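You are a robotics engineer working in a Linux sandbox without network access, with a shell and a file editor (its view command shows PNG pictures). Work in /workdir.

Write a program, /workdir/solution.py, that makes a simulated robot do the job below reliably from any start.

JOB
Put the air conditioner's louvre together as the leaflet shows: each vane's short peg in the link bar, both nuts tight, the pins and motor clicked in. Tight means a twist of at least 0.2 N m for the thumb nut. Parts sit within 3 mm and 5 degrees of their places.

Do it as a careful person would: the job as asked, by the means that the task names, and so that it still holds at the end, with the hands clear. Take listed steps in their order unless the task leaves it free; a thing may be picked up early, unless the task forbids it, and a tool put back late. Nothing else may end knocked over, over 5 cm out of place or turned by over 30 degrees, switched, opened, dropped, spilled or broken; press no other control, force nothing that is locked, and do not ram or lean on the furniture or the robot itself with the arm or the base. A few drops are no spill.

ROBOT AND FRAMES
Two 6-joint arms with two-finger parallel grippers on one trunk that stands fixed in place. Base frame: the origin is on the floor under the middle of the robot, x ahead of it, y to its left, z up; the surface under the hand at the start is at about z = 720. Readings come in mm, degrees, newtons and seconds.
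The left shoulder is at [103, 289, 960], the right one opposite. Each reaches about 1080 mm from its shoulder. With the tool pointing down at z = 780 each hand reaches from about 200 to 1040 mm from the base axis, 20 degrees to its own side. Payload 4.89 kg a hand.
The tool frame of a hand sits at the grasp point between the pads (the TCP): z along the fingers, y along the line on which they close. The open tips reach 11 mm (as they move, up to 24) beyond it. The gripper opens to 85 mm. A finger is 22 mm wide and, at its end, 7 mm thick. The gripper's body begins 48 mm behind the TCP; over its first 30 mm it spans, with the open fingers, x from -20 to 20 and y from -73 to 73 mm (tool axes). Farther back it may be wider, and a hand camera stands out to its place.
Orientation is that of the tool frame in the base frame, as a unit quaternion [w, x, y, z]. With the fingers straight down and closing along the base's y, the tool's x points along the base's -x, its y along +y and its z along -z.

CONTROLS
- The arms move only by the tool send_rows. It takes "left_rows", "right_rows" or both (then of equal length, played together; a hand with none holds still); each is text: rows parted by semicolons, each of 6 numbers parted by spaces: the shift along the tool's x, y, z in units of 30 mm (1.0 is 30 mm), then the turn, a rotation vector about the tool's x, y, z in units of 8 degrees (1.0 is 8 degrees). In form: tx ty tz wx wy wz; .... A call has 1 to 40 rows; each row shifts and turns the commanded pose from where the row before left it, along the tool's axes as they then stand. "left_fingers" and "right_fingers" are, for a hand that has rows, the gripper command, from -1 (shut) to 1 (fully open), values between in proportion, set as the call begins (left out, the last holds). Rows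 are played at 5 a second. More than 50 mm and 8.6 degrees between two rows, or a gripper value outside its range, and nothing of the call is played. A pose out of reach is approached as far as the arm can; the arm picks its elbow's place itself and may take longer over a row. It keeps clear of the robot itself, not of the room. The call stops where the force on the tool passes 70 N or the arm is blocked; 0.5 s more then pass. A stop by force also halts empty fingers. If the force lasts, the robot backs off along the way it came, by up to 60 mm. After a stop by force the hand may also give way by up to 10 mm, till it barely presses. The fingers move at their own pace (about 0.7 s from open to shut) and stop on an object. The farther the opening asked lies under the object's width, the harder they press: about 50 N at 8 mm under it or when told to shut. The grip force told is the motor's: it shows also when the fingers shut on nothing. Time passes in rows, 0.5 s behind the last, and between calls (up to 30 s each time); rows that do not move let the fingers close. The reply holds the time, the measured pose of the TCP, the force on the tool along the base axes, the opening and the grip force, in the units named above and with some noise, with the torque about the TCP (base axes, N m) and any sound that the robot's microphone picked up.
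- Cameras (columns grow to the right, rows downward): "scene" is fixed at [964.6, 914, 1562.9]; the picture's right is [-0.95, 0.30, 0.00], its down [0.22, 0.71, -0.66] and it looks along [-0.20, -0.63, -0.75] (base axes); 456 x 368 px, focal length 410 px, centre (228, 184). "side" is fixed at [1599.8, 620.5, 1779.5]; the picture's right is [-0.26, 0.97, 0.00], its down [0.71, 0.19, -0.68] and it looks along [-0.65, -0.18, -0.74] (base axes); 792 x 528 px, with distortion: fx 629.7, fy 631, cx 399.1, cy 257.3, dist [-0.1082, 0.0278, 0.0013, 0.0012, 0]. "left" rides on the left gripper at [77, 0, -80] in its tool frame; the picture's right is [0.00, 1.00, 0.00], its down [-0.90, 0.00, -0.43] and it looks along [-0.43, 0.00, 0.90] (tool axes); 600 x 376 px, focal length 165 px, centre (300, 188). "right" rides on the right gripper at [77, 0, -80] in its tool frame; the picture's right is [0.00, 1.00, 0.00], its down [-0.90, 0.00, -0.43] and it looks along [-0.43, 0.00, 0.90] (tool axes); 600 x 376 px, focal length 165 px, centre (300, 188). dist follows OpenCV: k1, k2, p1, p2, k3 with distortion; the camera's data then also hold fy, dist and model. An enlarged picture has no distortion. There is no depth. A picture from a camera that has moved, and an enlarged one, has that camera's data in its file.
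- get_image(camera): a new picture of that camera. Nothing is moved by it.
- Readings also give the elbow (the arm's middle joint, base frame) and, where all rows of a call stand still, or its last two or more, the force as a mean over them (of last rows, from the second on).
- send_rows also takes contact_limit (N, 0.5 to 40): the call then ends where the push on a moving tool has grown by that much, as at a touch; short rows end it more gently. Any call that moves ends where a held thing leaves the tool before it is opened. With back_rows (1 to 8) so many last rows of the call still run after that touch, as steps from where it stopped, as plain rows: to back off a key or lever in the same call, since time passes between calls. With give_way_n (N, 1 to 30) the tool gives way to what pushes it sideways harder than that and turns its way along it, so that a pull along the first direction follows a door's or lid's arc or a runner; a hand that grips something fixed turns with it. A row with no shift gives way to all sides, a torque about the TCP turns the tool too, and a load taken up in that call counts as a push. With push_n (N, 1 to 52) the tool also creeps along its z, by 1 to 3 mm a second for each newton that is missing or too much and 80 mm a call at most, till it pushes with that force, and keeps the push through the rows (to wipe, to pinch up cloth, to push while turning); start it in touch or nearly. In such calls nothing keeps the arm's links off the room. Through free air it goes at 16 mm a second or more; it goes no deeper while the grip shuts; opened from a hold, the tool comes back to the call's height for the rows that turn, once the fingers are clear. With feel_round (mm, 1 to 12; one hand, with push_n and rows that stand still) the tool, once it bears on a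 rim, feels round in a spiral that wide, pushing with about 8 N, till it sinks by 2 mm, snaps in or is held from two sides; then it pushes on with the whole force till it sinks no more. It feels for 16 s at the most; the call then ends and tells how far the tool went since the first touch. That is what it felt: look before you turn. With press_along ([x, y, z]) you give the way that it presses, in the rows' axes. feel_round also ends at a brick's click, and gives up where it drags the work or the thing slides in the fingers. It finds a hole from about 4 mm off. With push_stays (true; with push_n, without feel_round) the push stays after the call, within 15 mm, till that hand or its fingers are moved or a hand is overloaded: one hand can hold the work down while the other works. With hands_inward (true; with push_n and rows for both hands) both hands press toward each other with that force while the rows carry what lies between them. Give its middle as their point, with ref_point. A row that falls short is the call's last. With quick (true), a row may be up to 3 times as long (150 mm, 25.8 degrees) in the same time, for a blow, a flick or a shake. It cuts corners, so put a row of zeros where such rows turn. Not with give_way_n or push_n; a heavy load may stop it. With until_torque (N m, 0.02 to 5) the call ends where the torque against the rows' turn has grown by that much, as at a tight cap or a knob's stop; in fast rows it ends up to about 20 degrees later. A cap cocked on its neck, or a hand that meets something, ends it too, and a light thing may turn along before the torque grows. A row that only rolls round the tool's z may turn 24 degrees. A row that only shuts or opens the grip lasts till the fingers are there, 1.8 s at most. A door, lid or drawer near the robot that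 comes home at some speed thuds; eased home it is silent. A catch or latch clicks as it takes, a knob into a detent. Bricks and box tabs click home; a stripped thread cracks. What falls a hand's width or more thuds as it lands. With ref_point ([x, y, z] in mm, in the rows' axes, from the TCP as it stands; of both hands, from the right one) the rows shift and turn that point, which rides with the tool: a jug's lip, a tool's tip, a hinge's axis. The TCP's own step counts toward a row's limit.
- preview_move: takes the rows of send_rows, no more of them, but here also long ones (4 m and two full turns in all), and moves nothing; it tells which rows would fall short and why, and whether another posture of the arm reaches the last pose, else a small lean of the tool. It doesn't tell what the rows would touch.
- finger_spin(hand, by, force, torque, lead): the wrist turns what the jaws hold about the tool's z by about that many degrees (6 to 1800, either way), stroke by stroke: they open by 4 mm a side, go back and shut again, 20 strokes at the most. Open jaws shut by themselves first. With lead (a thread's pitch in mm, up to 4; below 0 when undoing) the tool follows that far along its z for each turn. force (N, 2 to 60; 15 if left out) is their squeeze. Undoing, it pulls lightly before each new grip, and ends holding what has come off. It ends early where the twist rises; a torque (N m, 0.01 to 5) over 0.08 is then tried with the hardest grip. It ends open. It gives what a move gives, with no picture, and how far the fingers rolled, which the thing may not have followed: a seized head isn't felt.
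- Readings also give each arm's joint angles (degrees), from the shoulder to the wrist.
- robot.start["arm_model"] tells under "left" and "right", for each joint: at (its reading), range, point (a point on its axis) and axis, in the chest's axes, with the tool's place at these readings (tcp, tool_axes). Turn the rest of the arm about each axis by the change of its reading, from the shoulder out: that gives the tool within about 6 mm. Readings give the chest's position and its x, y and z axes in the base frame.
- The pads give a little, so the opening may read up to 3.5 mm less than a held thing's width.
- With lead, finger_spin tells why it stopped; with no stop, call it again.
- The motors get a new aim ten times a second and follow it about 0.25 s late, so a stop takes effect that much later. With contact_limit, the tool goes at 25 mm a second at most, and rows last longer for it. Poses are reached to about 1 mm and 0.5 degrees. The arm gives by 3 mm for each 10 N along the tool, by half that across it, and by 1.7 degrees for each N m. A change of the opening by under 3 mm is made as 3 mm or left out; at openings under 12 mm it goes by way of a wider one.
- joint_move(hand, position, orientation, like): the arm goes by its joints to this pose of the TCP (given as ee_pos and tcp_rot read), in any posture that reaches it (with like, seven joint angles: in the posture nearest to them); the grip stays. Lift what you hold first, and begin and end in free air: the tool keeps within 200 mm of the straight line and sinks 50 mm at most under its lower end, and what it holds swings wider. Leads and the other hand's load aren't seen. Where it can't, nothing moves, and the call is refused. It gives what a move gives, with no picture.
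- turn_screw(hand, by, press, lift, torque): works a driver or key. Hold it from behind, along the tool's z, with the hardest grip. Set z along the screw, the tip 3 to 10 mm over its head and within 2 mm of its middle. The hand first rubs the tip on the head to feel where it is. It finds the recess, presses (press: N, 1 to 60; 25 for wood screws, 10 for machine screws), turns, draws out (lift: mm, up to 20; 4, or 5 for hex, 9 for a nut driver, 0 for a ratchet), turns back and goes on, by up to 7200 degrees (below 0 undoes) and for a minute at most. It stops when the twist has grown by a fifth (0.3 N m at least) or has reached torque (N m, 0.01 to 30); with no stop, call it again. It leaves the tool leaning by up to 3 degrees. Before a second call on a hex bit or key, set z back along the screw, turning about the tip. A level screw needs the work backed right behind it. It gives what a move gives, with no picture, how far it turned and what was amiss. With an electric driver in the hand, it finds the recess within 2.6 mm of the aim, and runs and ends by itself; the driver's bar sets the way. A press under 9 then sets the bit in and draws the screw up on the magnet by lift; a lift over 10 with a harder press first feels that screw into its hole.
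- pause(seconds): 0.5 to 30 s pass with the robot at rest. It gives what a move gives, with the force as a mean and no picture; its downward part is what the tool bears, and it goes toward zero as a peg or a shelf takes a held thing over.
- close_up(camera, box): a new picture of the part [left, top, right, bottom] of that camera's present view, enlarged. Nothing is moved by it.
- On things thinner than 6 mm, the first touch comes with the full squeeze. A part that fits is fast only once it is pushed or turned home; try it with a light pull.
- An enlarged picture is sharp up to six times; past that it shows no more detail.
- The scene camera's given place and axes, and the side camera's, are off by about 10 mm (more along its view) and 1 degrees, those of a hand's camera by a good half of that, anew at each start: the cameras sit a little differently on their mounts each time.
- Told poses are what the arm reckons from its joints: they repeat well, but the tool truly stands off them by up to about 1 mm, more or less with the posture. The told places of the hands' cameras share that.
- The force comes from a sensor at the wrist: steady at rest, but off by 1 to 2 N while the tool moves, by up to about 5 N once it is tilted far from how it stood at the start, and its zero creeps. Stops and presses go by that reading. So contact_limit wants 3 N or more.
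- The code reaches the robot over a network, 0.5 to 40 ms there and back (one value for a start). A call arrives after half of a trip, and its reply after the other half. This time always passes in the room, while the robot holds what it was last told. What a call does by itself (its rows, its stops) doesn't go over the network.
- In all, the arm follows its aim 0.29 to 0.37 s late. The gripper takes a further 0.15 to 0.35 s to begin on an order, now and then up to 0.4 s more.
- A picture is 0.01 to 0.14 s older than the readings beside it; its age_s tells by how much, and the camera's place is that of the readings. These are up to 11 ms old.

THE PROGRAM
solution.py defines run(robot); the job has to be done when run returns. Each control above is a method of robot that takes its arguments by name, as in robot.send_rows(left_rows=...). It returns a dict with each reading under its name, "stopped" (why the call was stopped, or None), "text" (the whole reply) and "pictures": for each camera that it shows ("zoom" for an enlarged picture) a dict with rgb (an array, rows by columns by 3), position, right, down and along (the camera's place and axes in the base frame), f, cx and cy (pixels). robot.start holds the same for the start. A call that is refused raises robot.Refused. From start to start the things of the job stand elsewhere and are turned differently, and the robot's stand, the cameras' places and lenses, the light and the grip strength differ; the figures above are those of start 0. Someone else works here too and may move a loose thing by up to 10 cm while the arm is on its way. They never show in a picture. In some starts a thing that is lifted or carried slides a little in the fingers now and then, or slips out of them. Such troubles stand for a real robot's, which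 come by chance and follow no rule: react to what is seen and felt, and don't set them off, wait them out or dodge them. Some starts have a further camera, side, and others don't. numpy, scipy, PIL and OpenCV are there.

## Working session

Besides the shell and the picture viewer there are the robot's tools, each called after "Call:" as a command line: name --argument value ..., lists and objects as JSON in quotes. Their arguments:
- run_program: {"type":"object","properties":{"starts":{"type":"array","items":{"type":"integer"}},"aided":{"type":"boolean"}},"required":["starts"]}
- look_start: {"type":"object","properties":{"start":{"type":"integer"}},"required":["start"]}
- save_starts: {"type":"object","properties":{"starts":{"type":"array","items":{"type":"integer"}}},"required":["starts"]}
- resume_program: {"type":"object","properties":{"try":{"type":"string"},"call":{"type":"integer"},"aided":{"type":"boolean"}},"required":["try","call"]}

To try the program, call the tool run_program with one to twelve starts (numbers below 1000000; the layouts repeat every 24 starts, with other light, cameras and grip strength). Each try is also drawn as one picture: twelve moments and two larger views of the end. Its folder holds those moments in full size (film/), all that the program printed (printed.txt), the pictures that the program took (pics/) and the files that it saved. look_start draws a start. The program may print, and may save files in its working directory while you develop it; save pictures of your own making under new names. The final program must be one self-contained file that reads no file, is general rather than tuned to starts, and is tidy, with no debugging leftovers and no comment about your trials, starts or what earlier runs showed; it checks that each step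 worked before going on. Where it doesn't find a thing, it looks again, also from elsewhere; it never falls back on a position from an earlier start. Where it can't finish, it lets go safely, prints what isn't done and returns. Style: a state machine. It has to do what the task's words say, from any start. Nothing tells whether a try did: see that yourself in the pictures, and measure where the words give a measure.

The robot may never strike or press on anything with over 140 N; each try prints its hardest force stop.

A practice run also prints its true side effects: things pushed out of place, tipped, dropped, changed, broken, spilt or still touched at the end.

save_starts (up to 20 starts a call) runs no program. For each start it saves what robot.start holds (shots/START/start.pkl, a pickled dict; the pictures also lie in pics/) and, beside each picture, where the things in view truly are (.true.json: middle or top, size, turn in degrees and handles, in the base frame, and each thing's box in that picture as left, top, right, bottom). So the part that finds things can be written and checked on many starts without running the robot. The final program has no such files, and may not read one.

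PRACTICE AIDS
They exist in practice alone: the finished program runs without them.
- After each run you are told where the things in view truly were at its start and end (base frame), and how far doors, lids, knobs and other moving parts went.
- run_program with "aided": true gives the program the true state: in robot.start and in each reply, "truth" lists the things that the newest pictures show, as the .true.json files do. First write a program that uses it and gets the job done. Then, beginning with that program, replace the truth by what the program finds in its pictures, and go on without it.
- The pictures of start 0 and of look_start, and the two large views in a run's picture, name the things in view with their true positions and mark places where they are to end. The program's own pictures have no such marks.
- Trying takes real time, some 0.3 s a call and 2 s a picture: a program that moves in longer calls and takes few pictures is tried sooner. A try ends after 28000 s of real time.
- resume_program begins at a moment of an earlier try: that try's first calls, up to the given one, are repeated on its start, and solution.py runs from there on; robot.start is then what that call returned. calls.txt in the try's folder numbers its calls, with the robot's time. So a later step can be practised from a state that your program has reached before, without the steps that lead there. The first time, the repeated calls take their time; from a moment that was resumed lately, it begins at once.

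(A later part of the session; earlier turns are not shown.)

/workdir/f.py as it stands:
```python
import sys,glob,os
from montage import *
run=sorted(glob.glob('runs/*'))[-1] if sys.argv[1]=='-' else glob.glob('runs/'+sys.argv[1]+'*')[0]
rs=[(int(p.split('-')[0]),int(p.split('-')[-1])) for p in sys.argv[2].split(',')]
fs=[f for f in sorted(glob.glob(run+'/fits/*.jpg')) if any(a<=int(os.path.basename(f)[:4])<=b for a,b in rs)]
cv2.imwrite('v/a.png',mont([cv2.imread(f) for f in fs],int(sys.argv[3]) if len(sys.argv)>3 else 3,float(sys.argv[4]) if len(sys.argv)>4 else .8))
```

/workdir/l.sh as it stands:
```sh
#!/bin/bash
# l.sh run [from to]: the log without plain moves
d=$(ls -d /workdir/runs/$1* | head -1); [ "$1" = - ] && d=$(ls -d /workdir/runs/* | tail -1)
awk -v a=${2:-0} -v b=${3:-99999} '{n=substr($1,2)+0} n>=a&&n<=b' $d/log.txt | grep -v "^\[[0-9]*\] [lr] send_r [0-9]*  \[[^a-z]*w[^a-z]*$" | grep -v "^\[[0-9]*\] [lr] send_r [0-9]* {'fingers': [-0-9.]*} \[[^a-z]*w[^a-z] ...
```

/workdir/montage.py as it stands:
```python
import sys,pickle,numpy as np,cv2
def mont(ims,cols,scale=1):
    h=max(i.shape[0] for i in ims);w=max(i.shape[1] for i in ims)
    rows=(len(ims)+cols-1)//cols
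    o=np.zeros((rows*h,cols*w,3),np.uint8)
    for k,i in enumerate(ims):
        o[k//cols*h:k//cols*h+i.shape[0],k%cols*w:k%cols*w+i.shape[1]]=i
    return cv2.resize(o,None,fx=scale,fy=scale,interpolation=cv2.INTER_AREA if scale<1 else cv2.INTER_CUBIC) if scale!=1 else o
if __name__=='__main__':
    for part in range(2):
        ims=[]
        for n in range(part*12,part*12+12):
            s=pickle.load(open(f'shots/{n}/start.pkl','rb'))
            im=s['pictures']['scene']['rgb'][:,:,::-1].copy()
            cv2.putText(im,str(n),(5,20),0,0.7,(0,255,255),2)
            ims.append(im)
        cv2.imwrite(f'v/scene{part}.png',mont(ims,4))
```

```bash
cd /workdir; grep -h "^\[86[0-9]\]" runs/029_start106/log.txt | cut -c1-130 | head -9; grep -h "push_n': \(25\|40\|51\)}" runs/029_start1*/log.txt | awk '{print $1,$6,$(NF-0)}' | grep snap | awk '{print $2}' | sort | uniq -c; echo; W=200 ./l.sh 029_start106 555 605 | grep -v "fit "; grep "^\[56[6-9]\]\|^\[57[0-5]\]" runs/029_start106/log.txt | cut -c1-150
```

```text
[860]    fit frame frame q0.99 d [ 0.11 -0.02  0.1 ] [-0.01  0.   -0.02]
[860]    fit fitted pin q0.91 d [0.29 0.08 6.94] [ 0.01 -1.46 -0.  ]
[860] == click_in step 14 t2338
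[861] l send_r 2 {'fingers': -1.0} [744.  230.6 935.7] w0.0 F [ 2.  -0.4  1.7]  
[862] l send_r 9 {'contact_limit': 4.0} [744.2 230.2 919.4] w0.0 F [ 1.8 -0.7  5.1]  
[863] l send_r 6 {'push_n': 25} [744.2 230.7 917.7] w0.0 F [-2.3  0.2 23.6]  
[864] l send_r 6 {'push_n': 40} [744.4 231.  913.7] w0.0 F [ 0.5 -0.9  5.2] STOP row 3 (left hand): the force on the tool passed i
[865] l send_r 6 {'push_n': 51} [744.5 230.4 913.1] w0.0 F [-8.7  0.9 49.8]  
[866] l send_r 2  [744.4 230.4 913.3] w0.0 F [-4.4  0.1 31.3]  
     13 25}
     13 40}

[557] l send_r 9 {cl: 12} [875.2 123. 917.9] w26.8 F [0.9 0. 2.3] STOP row 9 touch; the comman 
[560] == check step 9 t1340
[561] == screw_down step 9 t1340
[563] l send_r 11 {cl: 4.0} [872.9 122.3 918.7] w37.6 F [1.2 -0.1 1.2] 
[564] l finger 1 {'hand': 'left', 'by': 1080, 'lead': 1.0, 'torque': 0.06, 'force': 15} [873.4 121.2 916.9] w40.0 F [1.5 -0.6 0.5] fingers rolled: 1020.0 | strokes: 7
[565] l finger 1 {'hand': 'left', 'by': 1080, 'lead': 1.0, 'torque': 0.06, 'force': 15} [874.5 119.2 914.2] w39.6 F [2. -0.4 0.7] fingers rolled: 900.0 | strokes: 6
[566] l finger 1 {'hand': 'left', 'by': 1080, 'lead': 1.0, 'torque': 0.06, 'force': 15} [873.2 119.5 913.9] w38.7 F [1.8 -0.6 1.2] STOP t the wrist rose to the torque asked for fingers rolled: 199.0 |
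[569] l send_r 17 {'push_n': 25} [873.7 119.4 911.1] w25.5 F [1.4 -0.1 23.4] 
[570] l send_r 17 {'push_n': 25} [873.6 119.1 910.5] w25.5 F [0.8 0.7 24.9] 
[571] l send_r 11 {'push_n': 25} [873.5 119. 910.1] w25.5 F [0.2 0.6 24.8] 
[572] l send_r 11 {'push_n': 25} [873.5 119.2 909.6] w26.0 F [0. 1. 25.5] 
[573] l send_r 11 {'push_n': 25} [873.5 119.1 909.2] w26.0 F [0.1 0.6 23.5] 
[574] l send_r 11 {'push_n': 25} [873.6 119.1 909. ] w26.0 F [0.3 0.7 25.7] 
[576] == check step 9 t1555
[577] == screw_down step 9 t1555
[579] l send_r 11 {cl: 4.0} [873.2 120.3 913.5] w37.6 F [2. -0.4 1.1] 
[580] l finger 1 {'hand': 'left', 'by': 1080, 'lead': 1.0, 'torque': 0.06, 'force': 15} [872.8 119.8 913.6] w38.7 F [1.8 -0.8 0.3] STOP t the wrist rose to the torque asked for fingers rolled: 0.0 | s
[583] l send_r 17 {'push_n': 25} [873.1 119.4 912.7] w26.8 F [-2.4 0.7 25.5] 
[584] l send_r 11 {'push_n': 25} [873.3 119.2 911.4] w26.8 F [-1.7 0.5 24.4] 
[585] l send_r 11 {'push_n': 25} [873.4 119.2 910.4] w26.8 F [-0.9 -1.1 24.3] 
[586] l send_r 11 {'push_n': 25} [873.4 119.4 909.3] w26.8 F [1.9 -1.4 24.7] 
[587] l send_r 17 {'push_n': 25} [873.4 119.3 906.2] w26.4 F [2.1 -0.7 23.7] 
[588] l send_r 17 {'push_n': 25} [873.4 119.1 904.1] w25.5 F [1. -1.2 24. ] 
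[589] l send_r 11 {'push_n': 25} [873.4 119.1 903.2] w26.0 F [1. -1.7 25.3] 
[591] == check step 9 t1607
[592] == screw_down step 9 t1607
[594] l send_r 10 {cl: 4.0} [873.1 119.9 913.4] w37.6 F [1.6 -0.3 0.4] 
[595] l finger 1 {'hand': 'left', 'by': 1080, 'lead': 1.0, 'torque': 0.06, 'force': 15} [872.8 119.8 913.5] w39.6 F [1.7 -0.5 0.6] STOP t the wrist rose to the torque asked for fingers rolled: 0.0 | s
[598] l send_r 17 {'push_n': 25} [872.8 119.2 912.5] w26.4 F [-2. 0.6 23.5] 
[600] == check step 9 t1640
[601] >>> Done: thumb nut (10 of 18)
[601] == plan step 10 t1640
[601] == choose step 10 t1640
[605] inspected [379.59 26.68 733.33] nut 378,26,733/0 q97
[605] pick left grip0 slant 0 tips [0. 0. 9.7] lean 0 open 40 cost 17 [378.97 26.69 733.3 ] cpu 2.5
[605] == take step 10 t1647
[566] l finger 1 {'hand': 'left', 'by': 1080, 'lead': 1.0, 'torque': 0.06, 'force': 15} [873.2 119.5 913.9] w38.7 F [ 1.8 -0.6  1.2] STOP t the wrist 
[567] l send_r 24  [873.1 119.3 913.7] w38.7 F [ 1.8 -0.3  1.2]  
[568] l send_r 4 {'fingers': -0.59} [873.1 119.4 913.8] w26.8 F [ 2.1 -0.3  1.2]  
[569] l send_r 17 {'push_n': 25} [873.7 119.4 911.1] w25.5 F [ 1.4 -0.1 23.4]  
[570] l send_r 17 {'push_n': 25} [873.6 119.1 910.5] w25.5 F [ 0.8  0.7 24.9]  
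[571] l send_r 11 {'push_n': 25} [873.5 119.  910.1] w25.5 F [ 0.2  0.6 24.8]  
[572] l send_r 11 {'push_n': 25} [873.5 119.2 909.6] w26.0 F [ 0.   1.  25.5]  
[573] l send_r 11 {'push_n': 25} [873.5 119.1 909.2] w26.0 F [ 0.1  0.6 23.5]  
[574] l send_r 11 {'push_n': 25} [873.6 119.1 909. ] w26.0 F [ 0.3  0.7 25.7]  
[575] l send_r 4 {'fingers': -0.2} [873.6 119.1 909. ] w34.1 F [ 2.2 -0.4  0.7]  
```

```bash
cd /workdir; W=200 ./l.sh 029_start109 690 860 | grep -v "send_r\|fit \|== \(choose\|plan\|take\|check\)" | head -70
```

```text
[692] == click_in step 15 t1816
[700] >>> Done: pin (16 of 18)
[704] inspected [412.94 112.25 726.84] pin 412,112,726/90 q93
[704] pick none cpu 0.9
[704] == make_room step 16 t1835
[704] pick none cpu 0.9
[715] inspected [405.36 125.04 726.25] 
[715] == search step 16 t1860
[719] inspected [481. 113.64 736. ] 
[724] inspected [360.82 -6.6 736. ] 
[729] inspected [569.41 25.28 736. ] 
[733] inspected [610.72 196.65 736. ] 
[738] inspected [449.24 -94.96 736. ] 
[742] inspected [657.82 -63.09 736. ] 
[747] inspected [693.13 283.88 736. ] 
[752] inspected [537.65 -183.33 736. ] 
[757] inspected [741.56 73.03 736. ] 
[761] inspected [823.97 160.26 736. ] 
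[765] inspected [796.86 452.39 736. ] 
[769] inspected [884.64 363.4 736. ] 
[773] inspected [972.41 274.4 736. ] 
[777] inspected [917.89 571.77 736. ] 
[781] inspected [1005.67 482.78 736. ] 
[785] inspected [1093.45 393.78 736. ] 
[785] >>> Setback: no pin is in sight
[785] == recover step 16 t1970
[785] == survey step 16 t1970
[803] survey frame [717.34 178.86 743.74] 136.5 frame 717,178,809/0 q58; tray 509,-35,729/0 q82; tray 944,422,727/0 q89; motor 376,103,735/88 q67
[803] == search step 16 t1999
[807] inspected [480.72 112.76 736. ] 
[812] inspected [360.67 -7.59 736. ] 
[817] inspected [569.22 24.49 736. ] 
[821] inspected [610.76 197.36 736. ] 
[826] inspected [449.17 -95.87 736. ] 
[830] inspected [657.72 -63.79 736. ] 
[835] inspected [693.42 284.35 736. ] 
[840] inspected [537.67 -184.15 736. ] 
[845] inspected [741.26 73.38 736. ] 
[849] inspected [823.91 160.37 736. ] 
[853] inspected [796.38 452.33 736. ] pin 769,360,726/90 q96
[857] inspected [769.07 360.51 726.81] pin 769,360,727/89 q93
[857] pick left grip1 slant 89 tips [5. 0.1 -12.8] lean 0 open 19 cost 27 [769.31 360.45 727.63] cpu 1.9
```

```bash
cd /workdir; W=200 ./l.sh 029_start106 548 601 | grep "fit \|== \|cl: 12"; python3 f.py 029_start106 553-561,577,592,601 4 0.65; W=200 ./l.sh 029_start109 704 715
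```

```text
[551] fit locate_load thumb nut q0.96 d [-0.48 -1.57 0.95] [-2.44 -1.65 1.12]
[551] == carry step 9 t1326 left grip0 slant 2 tips [0.6 0.8 11.1]
[551] == fit step 9 t1326 left grip0 slant 2 tips [0.6 0.8 11.1]
[553] fit locate_load thumb nut q0.93 d [0.45 -0.19 -1.03] [-0.94 4.21 0.21]
[553] fit frame frame q0.75 d [-0.64 0.92 -0.06] [-0. 0. 0.06]
[555] fit locate_load thumb nut q0.97 d [-0.59 0.07 1. ] [0.23 -3.63 -0.19]
[555] fit frame frame q0.82 d [-0.09 -0.3 0.02] [0. -0. 0.02]
[557] l send_r 9 {cl: 12} [875.2 123. 917.9] w26.8 F [0.9 0. 2.3] STOP row 9 touch; the comman 
[558] fit locate_load thumb nut q0.98 d [0.04 0. -0.12] [0.08 0.46 -0.01]
[560] == check step 9 t1340
[561] fit frame frame q1.00 d [-0.09 0.05 0.08] [-0. -0. 0.06]
[561] fit fitted thumb nut q0.92 d [0.28 -0.38 6.1 ] [-0.02 -1.33 -0. ]
[561] == screw_down step 9 t1340
[576] == check step 9 t1555
[577] fit fitted thumb nut q0.94 d [0.03 2.29 1.02] [-0.74 0.44 0. ]
[577] == screw_down step 9 t1555
[591] == check step 9 t1607
[592] fit fitted thumb nut q0.93 d [0.2 2.37 1.09] [-0.76 -0.1 0. ]
[592] == screw_down step 9 t1607
[600] == check step 9 t1640
[601] fit frame frame q0.84 d [-1.09 2.99 0.07] [-0. -0. -1.53]
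[601] fit fitted thumb nut q0.96 d [0.38 -0.34 0.02] [0.46 -0.77 0. ]
[601] == plan step 10 t1640
[601] == choose step 10 t1640
[704] inspected [412.94 112.25 726.84] pin 412,112,726/90 q93
[704] pick none cpu 0.9
[704] == make_room step 16 t1835
[704] pick none cpu 0.9
[707] l send_r 21 {cl: 4.0} [422.7 119.5 759.4] w10.0 F [0.1 0.5 1.4] STOP row 17 touch; the comma 
[709] l send_r 6 {cl: 15} [414.8 132.3 758.1] w10.4 F [0.2 -0.4 0.3] 
[711] == plan step 16 t1856
[711] == choose step 16 t1856
[715] inspected [405.36 125.04 726.25] 
[715] == search step 16 t1860
```

View /workdir/v/a.png

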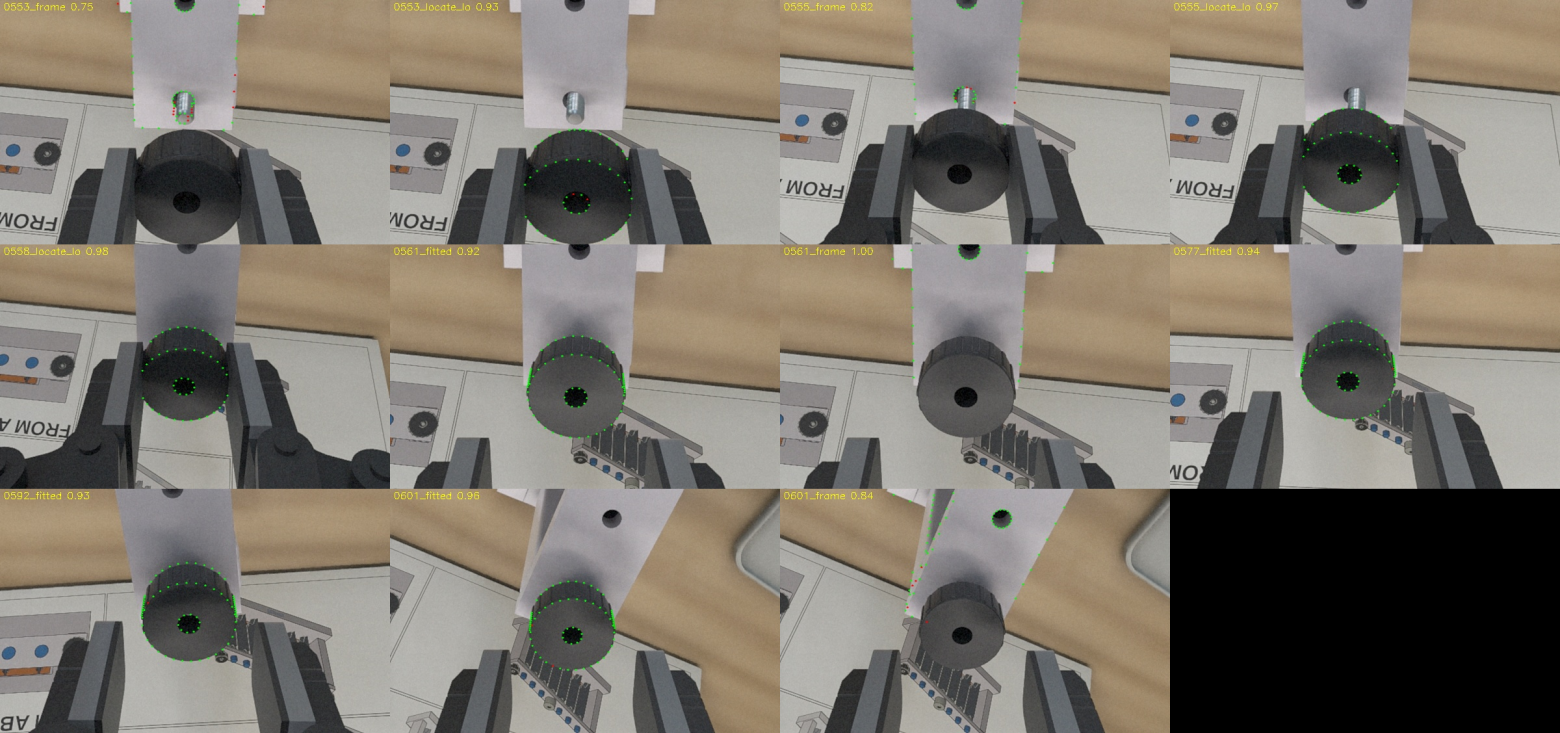

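```bash
cd /workdir; wc -l src/*.py; cat src/65_skills.py
```

```text
    24 src/00_header.py
    92 src/10_geometry.py
   182 src/20_shape.py
   214 src/25_models.py
   178 src/30_view.py
   209 src/35_search.py
   261 src/40_arm.py
   168 src/45_grasps.py
    58 src/50_planning.py
   212 src/55_cell.py
   297 src/60_plans.py
   379 src/65_skills.py
   250 src/70_job.py
  2524 total


# ---------------------------------------------------------------- measuring at close range

def corners_of(shape, pose, margin=6):
    """Points that a picture has to take in to show the whole body."""
    balls = placed(evenly(shape.balls, 60), pose)
    return (balls[:, None, :3] + (balls[:, 3:, None] + margin) * np.vstack([np.eye(3), -np.eye(3)])).reshape(-1, 3)


def check_hold(arm):
    if not -3.5 < arm.width - arm.grasp.width < 2.5:
        raise Setback(f"the {arm.load.name} is not in the {arm.name} hand as it should be")


def locate_load(arm, tool, view, slack):
    """The pose of the arm's load in a picture of either hand. The load may have slid or swung between the pads."""
    pose, quality = track(arm.load.shape, tool @ arm.grasp.pose.inverse(), [view], slack, tool.shifted(18 * tool.z),
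                          [turn(EY, pitch) for pitch in np.arange(-40, 41, 2.5)],
                          grid(np.arange(-12, 12.1, 1), [0], np.arange(-6, 12.1, 1)))
    if quality < DOUBTFUL:
        raise Setback(f"the {arm.load.name} is not seen in the {arm.name} hand")
    return pose


def measure_load(arm, view):
    """Finds from a picture of the hand's own camera how the load sits in the fingers, unless these hide it."""
    check_hold(arm)
    if samples_seen(arm.load.shape, arm.load_pose, [view]) >= 20:
        arm.grasp = Grasp(arm.grasp.grip, locate_load(arm, view.tool, view, IN_HAND).inverse() @ view.tool)


def look_at_load(arm, screens=()):
    measure_load(arm, arm.look_at(corners_of(arm.load.shape, arm.load_pose), screens))


def measure_frame(cell, view, place):
    """Renews the frame's pose from what the picture shows round that place in it, unless the hand hides it all."""
    frame = cell.frame
    if samples_seen(*frame.body, [view]) < 25:
        return
    turns = [turn(EZ, yaw) for yaw in range(-8, 9)]
    pose, quality = track(*frame.body, [view], ON_TABLE, frame.pose @ place, turns, NUDGES)
    if quality < DOUBTFUL + 0.1 or likeliest(frame.kind, pose, [view], 50) is not pose:
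        cell.is_frame_lost = True
        raise Setback("the frame is not where it was")
    frame.pose = Pose(pose.p, turn(EZ, bearing(pose.x)))


def measure_fitted(cell, kind, place):
    """Looks at the part at that place, if need be from several sides; gives its pose from the place, or None."""
    middle, view = (cell.frame.pose @ place)(kind.shape.bounds[0]), None
    arm = min(cell.arms, key=lambda arm: np.linalg.norm(arm.pose.p - middle))
    for _ in range(3):
        if view or np.linalg.norm(arm.pose.p - middle) > 150:
            arm = cell.nearest_arm(middle)
            cell.travel(arm, cell.vantage(arm, middle, 200 + kind.shape.bounds[1], view))
        target = cell.frame.pose @ place
        view = arm.look_at(corners_of(kind.shape, target, 35), [(kind.shape, target)])
        measure_frame(cell, view, place)
        target, view.screens[1:] = cell.frame.pose @ place, cell.screens()
        pose, quality = track(kind.shape, target, [view], IN_FRAME, target, [np.eye(3)], np.outer(np.arange(0, 11, 0.5), EZ))
        if quality > DOUBTFUL:
            return target.inverse() @ likeliest(kind, pose, [view], 15)
    return None


def measure_swings(cell):
    """By how many degrees each of the fitted vanes has swung from its place, seen from behind the frame.

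    A vane is measured only from aslant, since its thickness misleads when it is seen edge-on."""
    swings, middle = {x: [] for x in HOLES}, cell.frame.pose([0, BLADE[1], 70])
    for along in (-0.4, 0, 0.4, 0.7, 0.2, -0.2, -0.7):
        arm = cell.nearest_arm(middle)
        cell.travel(arm, cell.vantage(arm, middle, 250, side=cell.frame.pose.R @ [along, 0.6, 1]))
        view = arm.look_at(cell.frame.pose(grid((-130, 130), (-20, 40), (0, RAIL_TOP))))
        measure_frame(cell, view, Pose())
        view.screens += cell.assembly()
        for x in HOLES:
            target = cell.frame.pose @ Pose([x, 0, 0])
            if 25 < angle_between((target.local(view.camera.p) - BLADE[1] * EY) * [1, 1, 0], EY) < 55:
                pose, quality = max((fit(VANE.shape, target @ Pose(R=turn(EZ, yaw)), [view], FINE[3:], ON_PIVOTS)
                                     for yaw in range(-9, 10, 3)), key=lambda option: option[1])
                if quality > FAIR:
                    swings[x].append(bearing(pose.x @ target.R))
        if all(swings.values()):
            return {x: np.mean(swings[x]) for x in HOLES}
    raise Setback("not all the vanes are seen in their places")


# ---------------------------------------------------------------- picking up, passing on and moving aside

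SQUEEZE = {VANE: 6, LINK: 6}        # by how much the opening asked is too small, where not by the most
HARD_SQUEEZE = 10
STILL = [np.zeros(6)]


def close_on(arm, kind, width, goal):
    """Goes the last of the way to a grasp, stopping at a touch, and shuts the fingers; backs off if that fails."""
    opening = arm.asked
    arm.arrive(goal.shifted(-24 * goal.z))
    left = arm.feel_toward(goal, 2.5)
    if left < 3.5:
        if left:
            arm.shift(-1.0 * goal.z)
        arm.grip(width - SQUEEZE.get(kind, HARD_SQUEEZE))
        if -3.5 < arm.width - width < 2.5:
            return
        arm.grip(opening)
    arm.shift(-BACK_OFF * goal.z, 12)
    raise Setback(f"the fingers did not get {'hold of' if left < 3.5 else 'down to'} the {kind.name}")


def let_go(arm, way):
    arm.grip(arm.width + 8)
    arm.load = None
    arm.shift(way, 10)


def pick_up(cell, pick):
    thing, arm, grasp = pick.thing, pick.arm, pick.grasp
    goal = thing.pose @ grasp.pose
    cell.tried.append(goal)
    cell.travel(arm, goal.shifted(-BACK_OFF * goal.z), pick.opening)
    view = arm.look_at(corners_of(*thing.body), cell.bodies(without=thing))
    pose, quality = fit(thing.kind.shape, thing.pose, [view], FINE[1:], (1, 1, 0.4, 2, 2, 2), Pose(goal.p))
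    if quality < 0.6 * thing.support:
        raise Setback(f"the {thing.kind.name} is no longer where it was seen")
    close_on(arm, thing.kind, grasp.width, goal.shifted(pose(grasp.tips) - thing.pose(grasp.tips)))
    cell.parts.remove(thing)
    arm.load, arm.grasp = thing.kind, Grasp(grasp.grip, pose.inverse() @ arm.pose)
    if arm.shift(20 * EZ, 5, contact_limit=20) or arm.shift(45 * EZ, 15):
        cell.parts.append(thing)
        let_go(arm, -BACK_OFF * goal.z)
        raise Setback(f"the {thing.kind.name} did not come up")
    look_at_load(arm)


def hand_over(cell, giver, target):
    """Passes the load to the other hand; gives whether there was a way to do so."""
    taker, kind = cell.other(giver), giver.load
    for _ in range(3):
        plan = next_pass(cell, giver, target)
        if plan is None:
            return False
        taking, pose = plan
        cell.travel(giver, pose @ giver.grasp.pose)
        look_at_load(giver)
        goal = giver.load_pose @ taking.pose
        if hands_gap(giver.grasp, taking) > 1 and taker.reaches(goal, -BACK_OFF * goal.z):
            break
    else:
        raise Setback(f"the {kind.name} does not keep its place in the {giver.name} hand")
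    for _ in range(2):
        cell.travel(taker, goal.shifted(-BACK_OFF * goal.z), taking.width + 2 * MARGINS[0])
        view = taker.look_at(corners_of(kind.shape, giver.load_pose, 10), [(giver.hand, giver.pose)])
        pose = locate_load(giver, giver.pose, view, IN_OTHER_HAND)
        giver.grasp = Grasp(giver.grasp.grip, pose.inverse() @ giver.pose)
        aimed_at, goal = goal, pose @ taking.pose
        if max(aimed_at.gap_to(goal)) < 4:
            break
    if hands_gap(giver.grasp, taking) < 0:
        raise Setback(f"the hands have no room to pass the {kind.name} on")
    close_on(taker, kind, taking.width, goal)
    taker.load, taker.grasp = kind, Grasp(taking.grip, pose.inverse() @ taker.pose)
    let_go(giver, -BACK_OFF * giver.pose.z)
    cell.park(giver)
    look_at_load(taker)
    return True


def lay_down(cell, arm):
    if not arm.load:
        return
    goal = resting_place(cell, arm)
    cell.travel(arm, goal.shifted(BACK_OFF * EZ))
    arm.feel_toward(goal.shifted(-1.5 * EZ), 4)
    cell.parts.append(Thing(arm.load, arm.load_pose))
    let_go(arm, BACK_OFF * EZ)


def drag(cell, arm, pose, shift):
    """Sets the fingertips on a thing and drags it along."""
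    cell.tried.append(pose.shifted(shift))
    cell.travel(arm, pose.shifted(BACK_OFF * EZ), STRADDLE)
    arm.arrive(pose.shifted(12 * EZ))
    if arm.feel_toward(pose.shifted(-8 * EZ), 1.0):
        arm.shift(-1.7 * EZ, 0.5)
        arm.shift(shift, 2.5, contact_limit=15)
    arm.shift(5 * EZ, 1)
    arm.shift(BACK_OFF * EZ, 15)


def slide(cell, thing, shift):
    """Takes the frame by a post, or the vane tray by a socket, and slides it over the table."""
    arm, width, grasp = best_handle(cell, thing, shift)
    riders = [part for part in cell.parts if thing.kind is VANE_TRAY and is_over(thing, part.middle)]

    def look():
        view = arm.look_at(thing.pose(grasp.p + grid((-80, 80), (-80, 80), (-120, 20))), cell.bodies(without=thing))
        if thing is cell.frame:
            measure_frame(cell, view, Pose(grasp.p))
        else:
            remeasure(thing, [view])

    cell.tried.append(thing.pose @ grasp)
    cell.travel(arm, (thing.pose @ grasp).shifted(70 * EZ), width + 2 * MARGINS[0])
    look()
    close_on(arm, thing.kind, width, thing.pose @ grasp)
    start = arm.pose.p
    arm.shift(shift, 4, contact_limit=25)
    moved = (arm.pose.p - start) * [1, 1, 0]
    for rider in (thing, *riders):
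        rider.pose = rider.pose.shifted(moved)
    cell.shifts[thing.kind.name] = cell.shifts.get(thing.kind.name, 0) + moved
    let_go(arm, 70 * EZ)
    look()


def put_back(cell):
    for thing in cell.displaced():
        slide(cell, thing, -cell.shifts[thing.kind.name])


def draw_out(arm, way):
    """Stops pushing and moves the hand that way, unless something holds it back; gives whether it came free."""
    arm.aim = arm.pose
    arm.follow([], rest=2)
    return not arm.shift(way, 4, contact_limit=TOUCH + 1)


def back_out(cell, arm):
    """Takes a hand that is close to something a little away: along its fingers or upward, as there is more room."""
    arm.aim = arm.pose
    if cell.clearance(arm, arm.joints) > ROOM:
        return
    options = []
    for way in (-BACK_OFF * arm.pose.z, BACK_OFF * EZ):
        stops = [arm.solve(arm.pose.shifted(share * way)) for share in (0.15, 0.4, 1)]
        if all(joints is not None for joints in stops):
            options.append((sum(cell.clearance(arm, joints) for joints in stops), way))
    if options:
        way = max(options, key=lambda option: option[0])[1]
        if not draw_out(arm, way):
            let_go(arm, -BACK_OFF * arm.pose.z)


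# ---------------------------------------------------------------- fitting

ENTRY = {LINK: CHANNEL_DEPTH, VANE: 16, RAIL: 22, NUT: 12, PIN: SHANK, MOTOR: SHANK}      # height at the first touch
ENTERED = {LINK: 2.5, VANE: 2.5, RAIL: 2.5, NUT: 8.5, PIN: 11, MOTOR: 11}       # height at which the hand may let go
PROBES = ((0, 0), (0, 0), (1.5, 0), (-1.5, 0), (0, 1.3), (0, -1.3))             # where it is tried, from its place
LOOKOUTS = {VANE: ((0, 0), (-65, 12), (70, 12)), RAIL: ((120, 50), (-120, 50), (70, 12), (-65, 12))}     # aside, up
SNUG, TIGHT = 0.06, 0.32        # N m
HOLD_DOWN = 25      # the push that keeps the frame from turning along with a nut


def lookout(cell, arm, seat):
    """Where the load hangs, from its seat, while the camera sees it and the seat: over it, or else beside it."""
    height = ENTRY[arm.load] + 7
    for aside, rise in LOOKOUTS.get(arm.load, ()):
        offset = aside * cell.frame.pose.y + (height + rise) * EZ
        tool = (seat @ arm.grasp.pose).shifted(offset)
        eye, marks = cell.frame.pose.local(tool(CAMERA_MOUNT.p)), cell.frame.pose.local(seat.p + np.array([8 * EZ, offset]))
        if (arm.reaches(tool, (CLEAR_OF_FRAME[arm.load] - offset[2]) * EZ)
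                and gap_to_shapes(arm.balls(arm.solve(tool)), cell.surroundings) > ROOM
                and not cell.frame.kind.shape.hides(eye, marks, 2).any()):
            return offset
    return height * EZ


def look_at_seat(cell, arm, place):
    """Measures the load and the frame round its place in one picture; gives the pose in which the load is to end."""
    shape = arm.load.shape
    around = np.vstack([corners_of(shape, arm.load_pose), corners_of(shape, cell.frame.pose @ place, 35)])
    view = arm.look_at(around, cell.screens())
    measure_load(arm, view)
    view.screens.append((shape, arm.load_pose))
    measure_frame(cell, view, place)
    return cell.frame.pose @ place


def line_up(cell, arm, place):
    """Brings the load close to its place; gives the place as it is turned for this grasp."""
    kind = arm.load
    seat = min(seats(arm, kind, arm.grasp, cell.frame.pose @ place),
               key=lambda pose: abs(arm.solve(pose @ arm.grasp.pose)[5]))
    low, place = lookout(cell, arm, seat), cell.frame.pose.inverse() @ seat
    cell.travel(arm, (seat @ arm.grasp.pose).shifted([*low[:2], max(low[2], CLEAR_OF_FRAME[kind])]))
    arm.arrive((look_at_seat(cell, arm, place) @ arm.grasp.pose).shifted(low))
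    look_at_seat(cell, arm, place)
    return place


def rolls(*stretches):
    """Twists that roll the tool, from pairs of degrees a row and number of rows."""
    return [np.r_[0, 0, 0, 0, 0, np.radians(angle)] for angle, count in stretches for _ in range(count)]


def insert(cell, arm, place):
    """Lowers the load into its place and lets go of it. Where it lands on the rim, it is lifted and aimed anew."""
    kind, place = arm.load, line_up(cell, arm, place)

    def height():
        return (cell.frame.pose @ place).local(arm.load_pose.p)[2]

    for probe in PROBES:
        goal = (cell.frame.pose @ place @ arm.grasp.pose).shifted(cell.frame.pose.R[:, :2] @ probe)
        arm.arrive(goal.shifted((ENTRY[kind] + 3) * EZ))
        arm.feel_toward(goal.shifted(-3 * EZ), 2, 12)
        if kind in (VANE, NUT) and ENTERED[kind] < height() < max(ENTRY[kind] - 6, 11):
            arm.press(4 if kind is VANE else 10, rolls((1.5, 7), (-1.5, 14), (1.5, 7)))
        look_at_seat(cell, arm, place)
        excess = height() - ENTRY[kind]
        if height() < ENTERED[kind] or not draw_out(arm, (3 - excess) * EZ):
            let_go(arm, 45 * EZ)
            return
        if abs(excess) < 4:     # it stood on the rim, which tells its distance better than the picture does
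            sight = arm.load_pose.p - arm.pose(arm.mount.p)
            arm.grasp = Grasp(arm.grasp.grip, arm.load_pose.shifted(-excess * sight / sight[2]).inverse() @ arm.pose)
    raise Setback(f"the {kind.name} did not go in")


def over_place(cell, place, height):
    """An arm, and the pose of its tool straight over a place in the frame with the fingers closing across the frame."""
    poses = [cell.frame.pose @ pointing_down(place.p + height * EZ, facing) for facing in (0, 180)]
    options = [(arm.pose.gap_to(pose), arm, pose) for arm in cell.arms for pose in poses if arm.reaches(pose, 30 * EZ)]
    if not options:
        raise Setback("no hand reaches over the frame")
    return min(options, key=lambda option: sum(option[0]))[1:]


def tighten(cell, place, offset):
    """Spins down the nut that sits at that offset from its place, then turns it on till the wrist feels it tight."""
    width = GRIPS[NUT][0].width
    arm, pose = over_place(cell, place, offset.p[2] + 10 + fingertip(width))
    pose = pose.shifted(cell.frame.pose.R @ (offset.p * [1, 1, 0]))
    cell.travel(arm, pose.shifted(30 * EZ), width + 10)
    if arm.feel_toward(pose, 3) > 3:
        raise Setback("the fingers did not get down to the thumb nut")
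    for _ in range(4):
        if arm.call("finger_spin", hand=arm.name, by=1080, lead=1.0, torque=SNUG, force=15)["stopped"]:
            break
    arm.unwind()
    zero, twist = arm.read("wrist_torque")[2], 0.0
    arm.grip(width - HARD_SQUEEZE)
    for _ in range(10):
        arm.press(HOLD_DOWN, 3 * STILL + rolls((0.5, 8 if twist > 2 * SNUG else 14)))
        twist = arm.read("wrist_torque")[2] - zero
        if twist > TIGHT or not arm.is_holding:
            break
    let_go(arm, 45 * EZ)
    if twist < TIGHT:
        raise Setback("the thumb nut did not come tight")


def press_home(cell, kind, place, offset):
    """Presses with the shut fingertips on the head of the pin or motor that sits at that offset from its place."""
    arm, pose = over_place(cell, place, offset.p[2] + GRIPS[kind][0].high + fingertip(0))
    cell.travel(arm, pose.shifted(15 * EZ), 0)
    arm.feel_toward(pose.shifted(-3 * EZ), 2)
    for force in (25, 40, 51):
        arm.press(force, 6 * STILL)
    arm.shift(10 * EZ, 5)
    arm.shift(20 * EZ, width=40)


def straighten(cell, place):
    """Swings the vane at that place straight, by shutting the fingers on its blade where that should be."""
    arm, pinch = best_pinch(cell, place)
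    back = Pose(-BACK_OFF * EZ)
    cell.travel(arm, cell.frame.pose @ pinch @ back, PINCH_OPENING)
    arm.arrive(cell.frame.pose @ pinch @ Pose(-24 * EZ))
    measure_frame(cell, arm.look_at(cell.frame.pose(place.p + grid((-60, 60), (-20, 40), (60, 150)))), place)
    arm.arrive(cell.frame.pose @ pinch @ Pose(-24 * EZ))
    if arm.feel_toward(cell.frame.pose @ pinch, 2.5) < 3:
        arm.grip(0)
        arm.grip(PINCH_OPENING)
    arm.straight(arm.aim @ back, 8)
```

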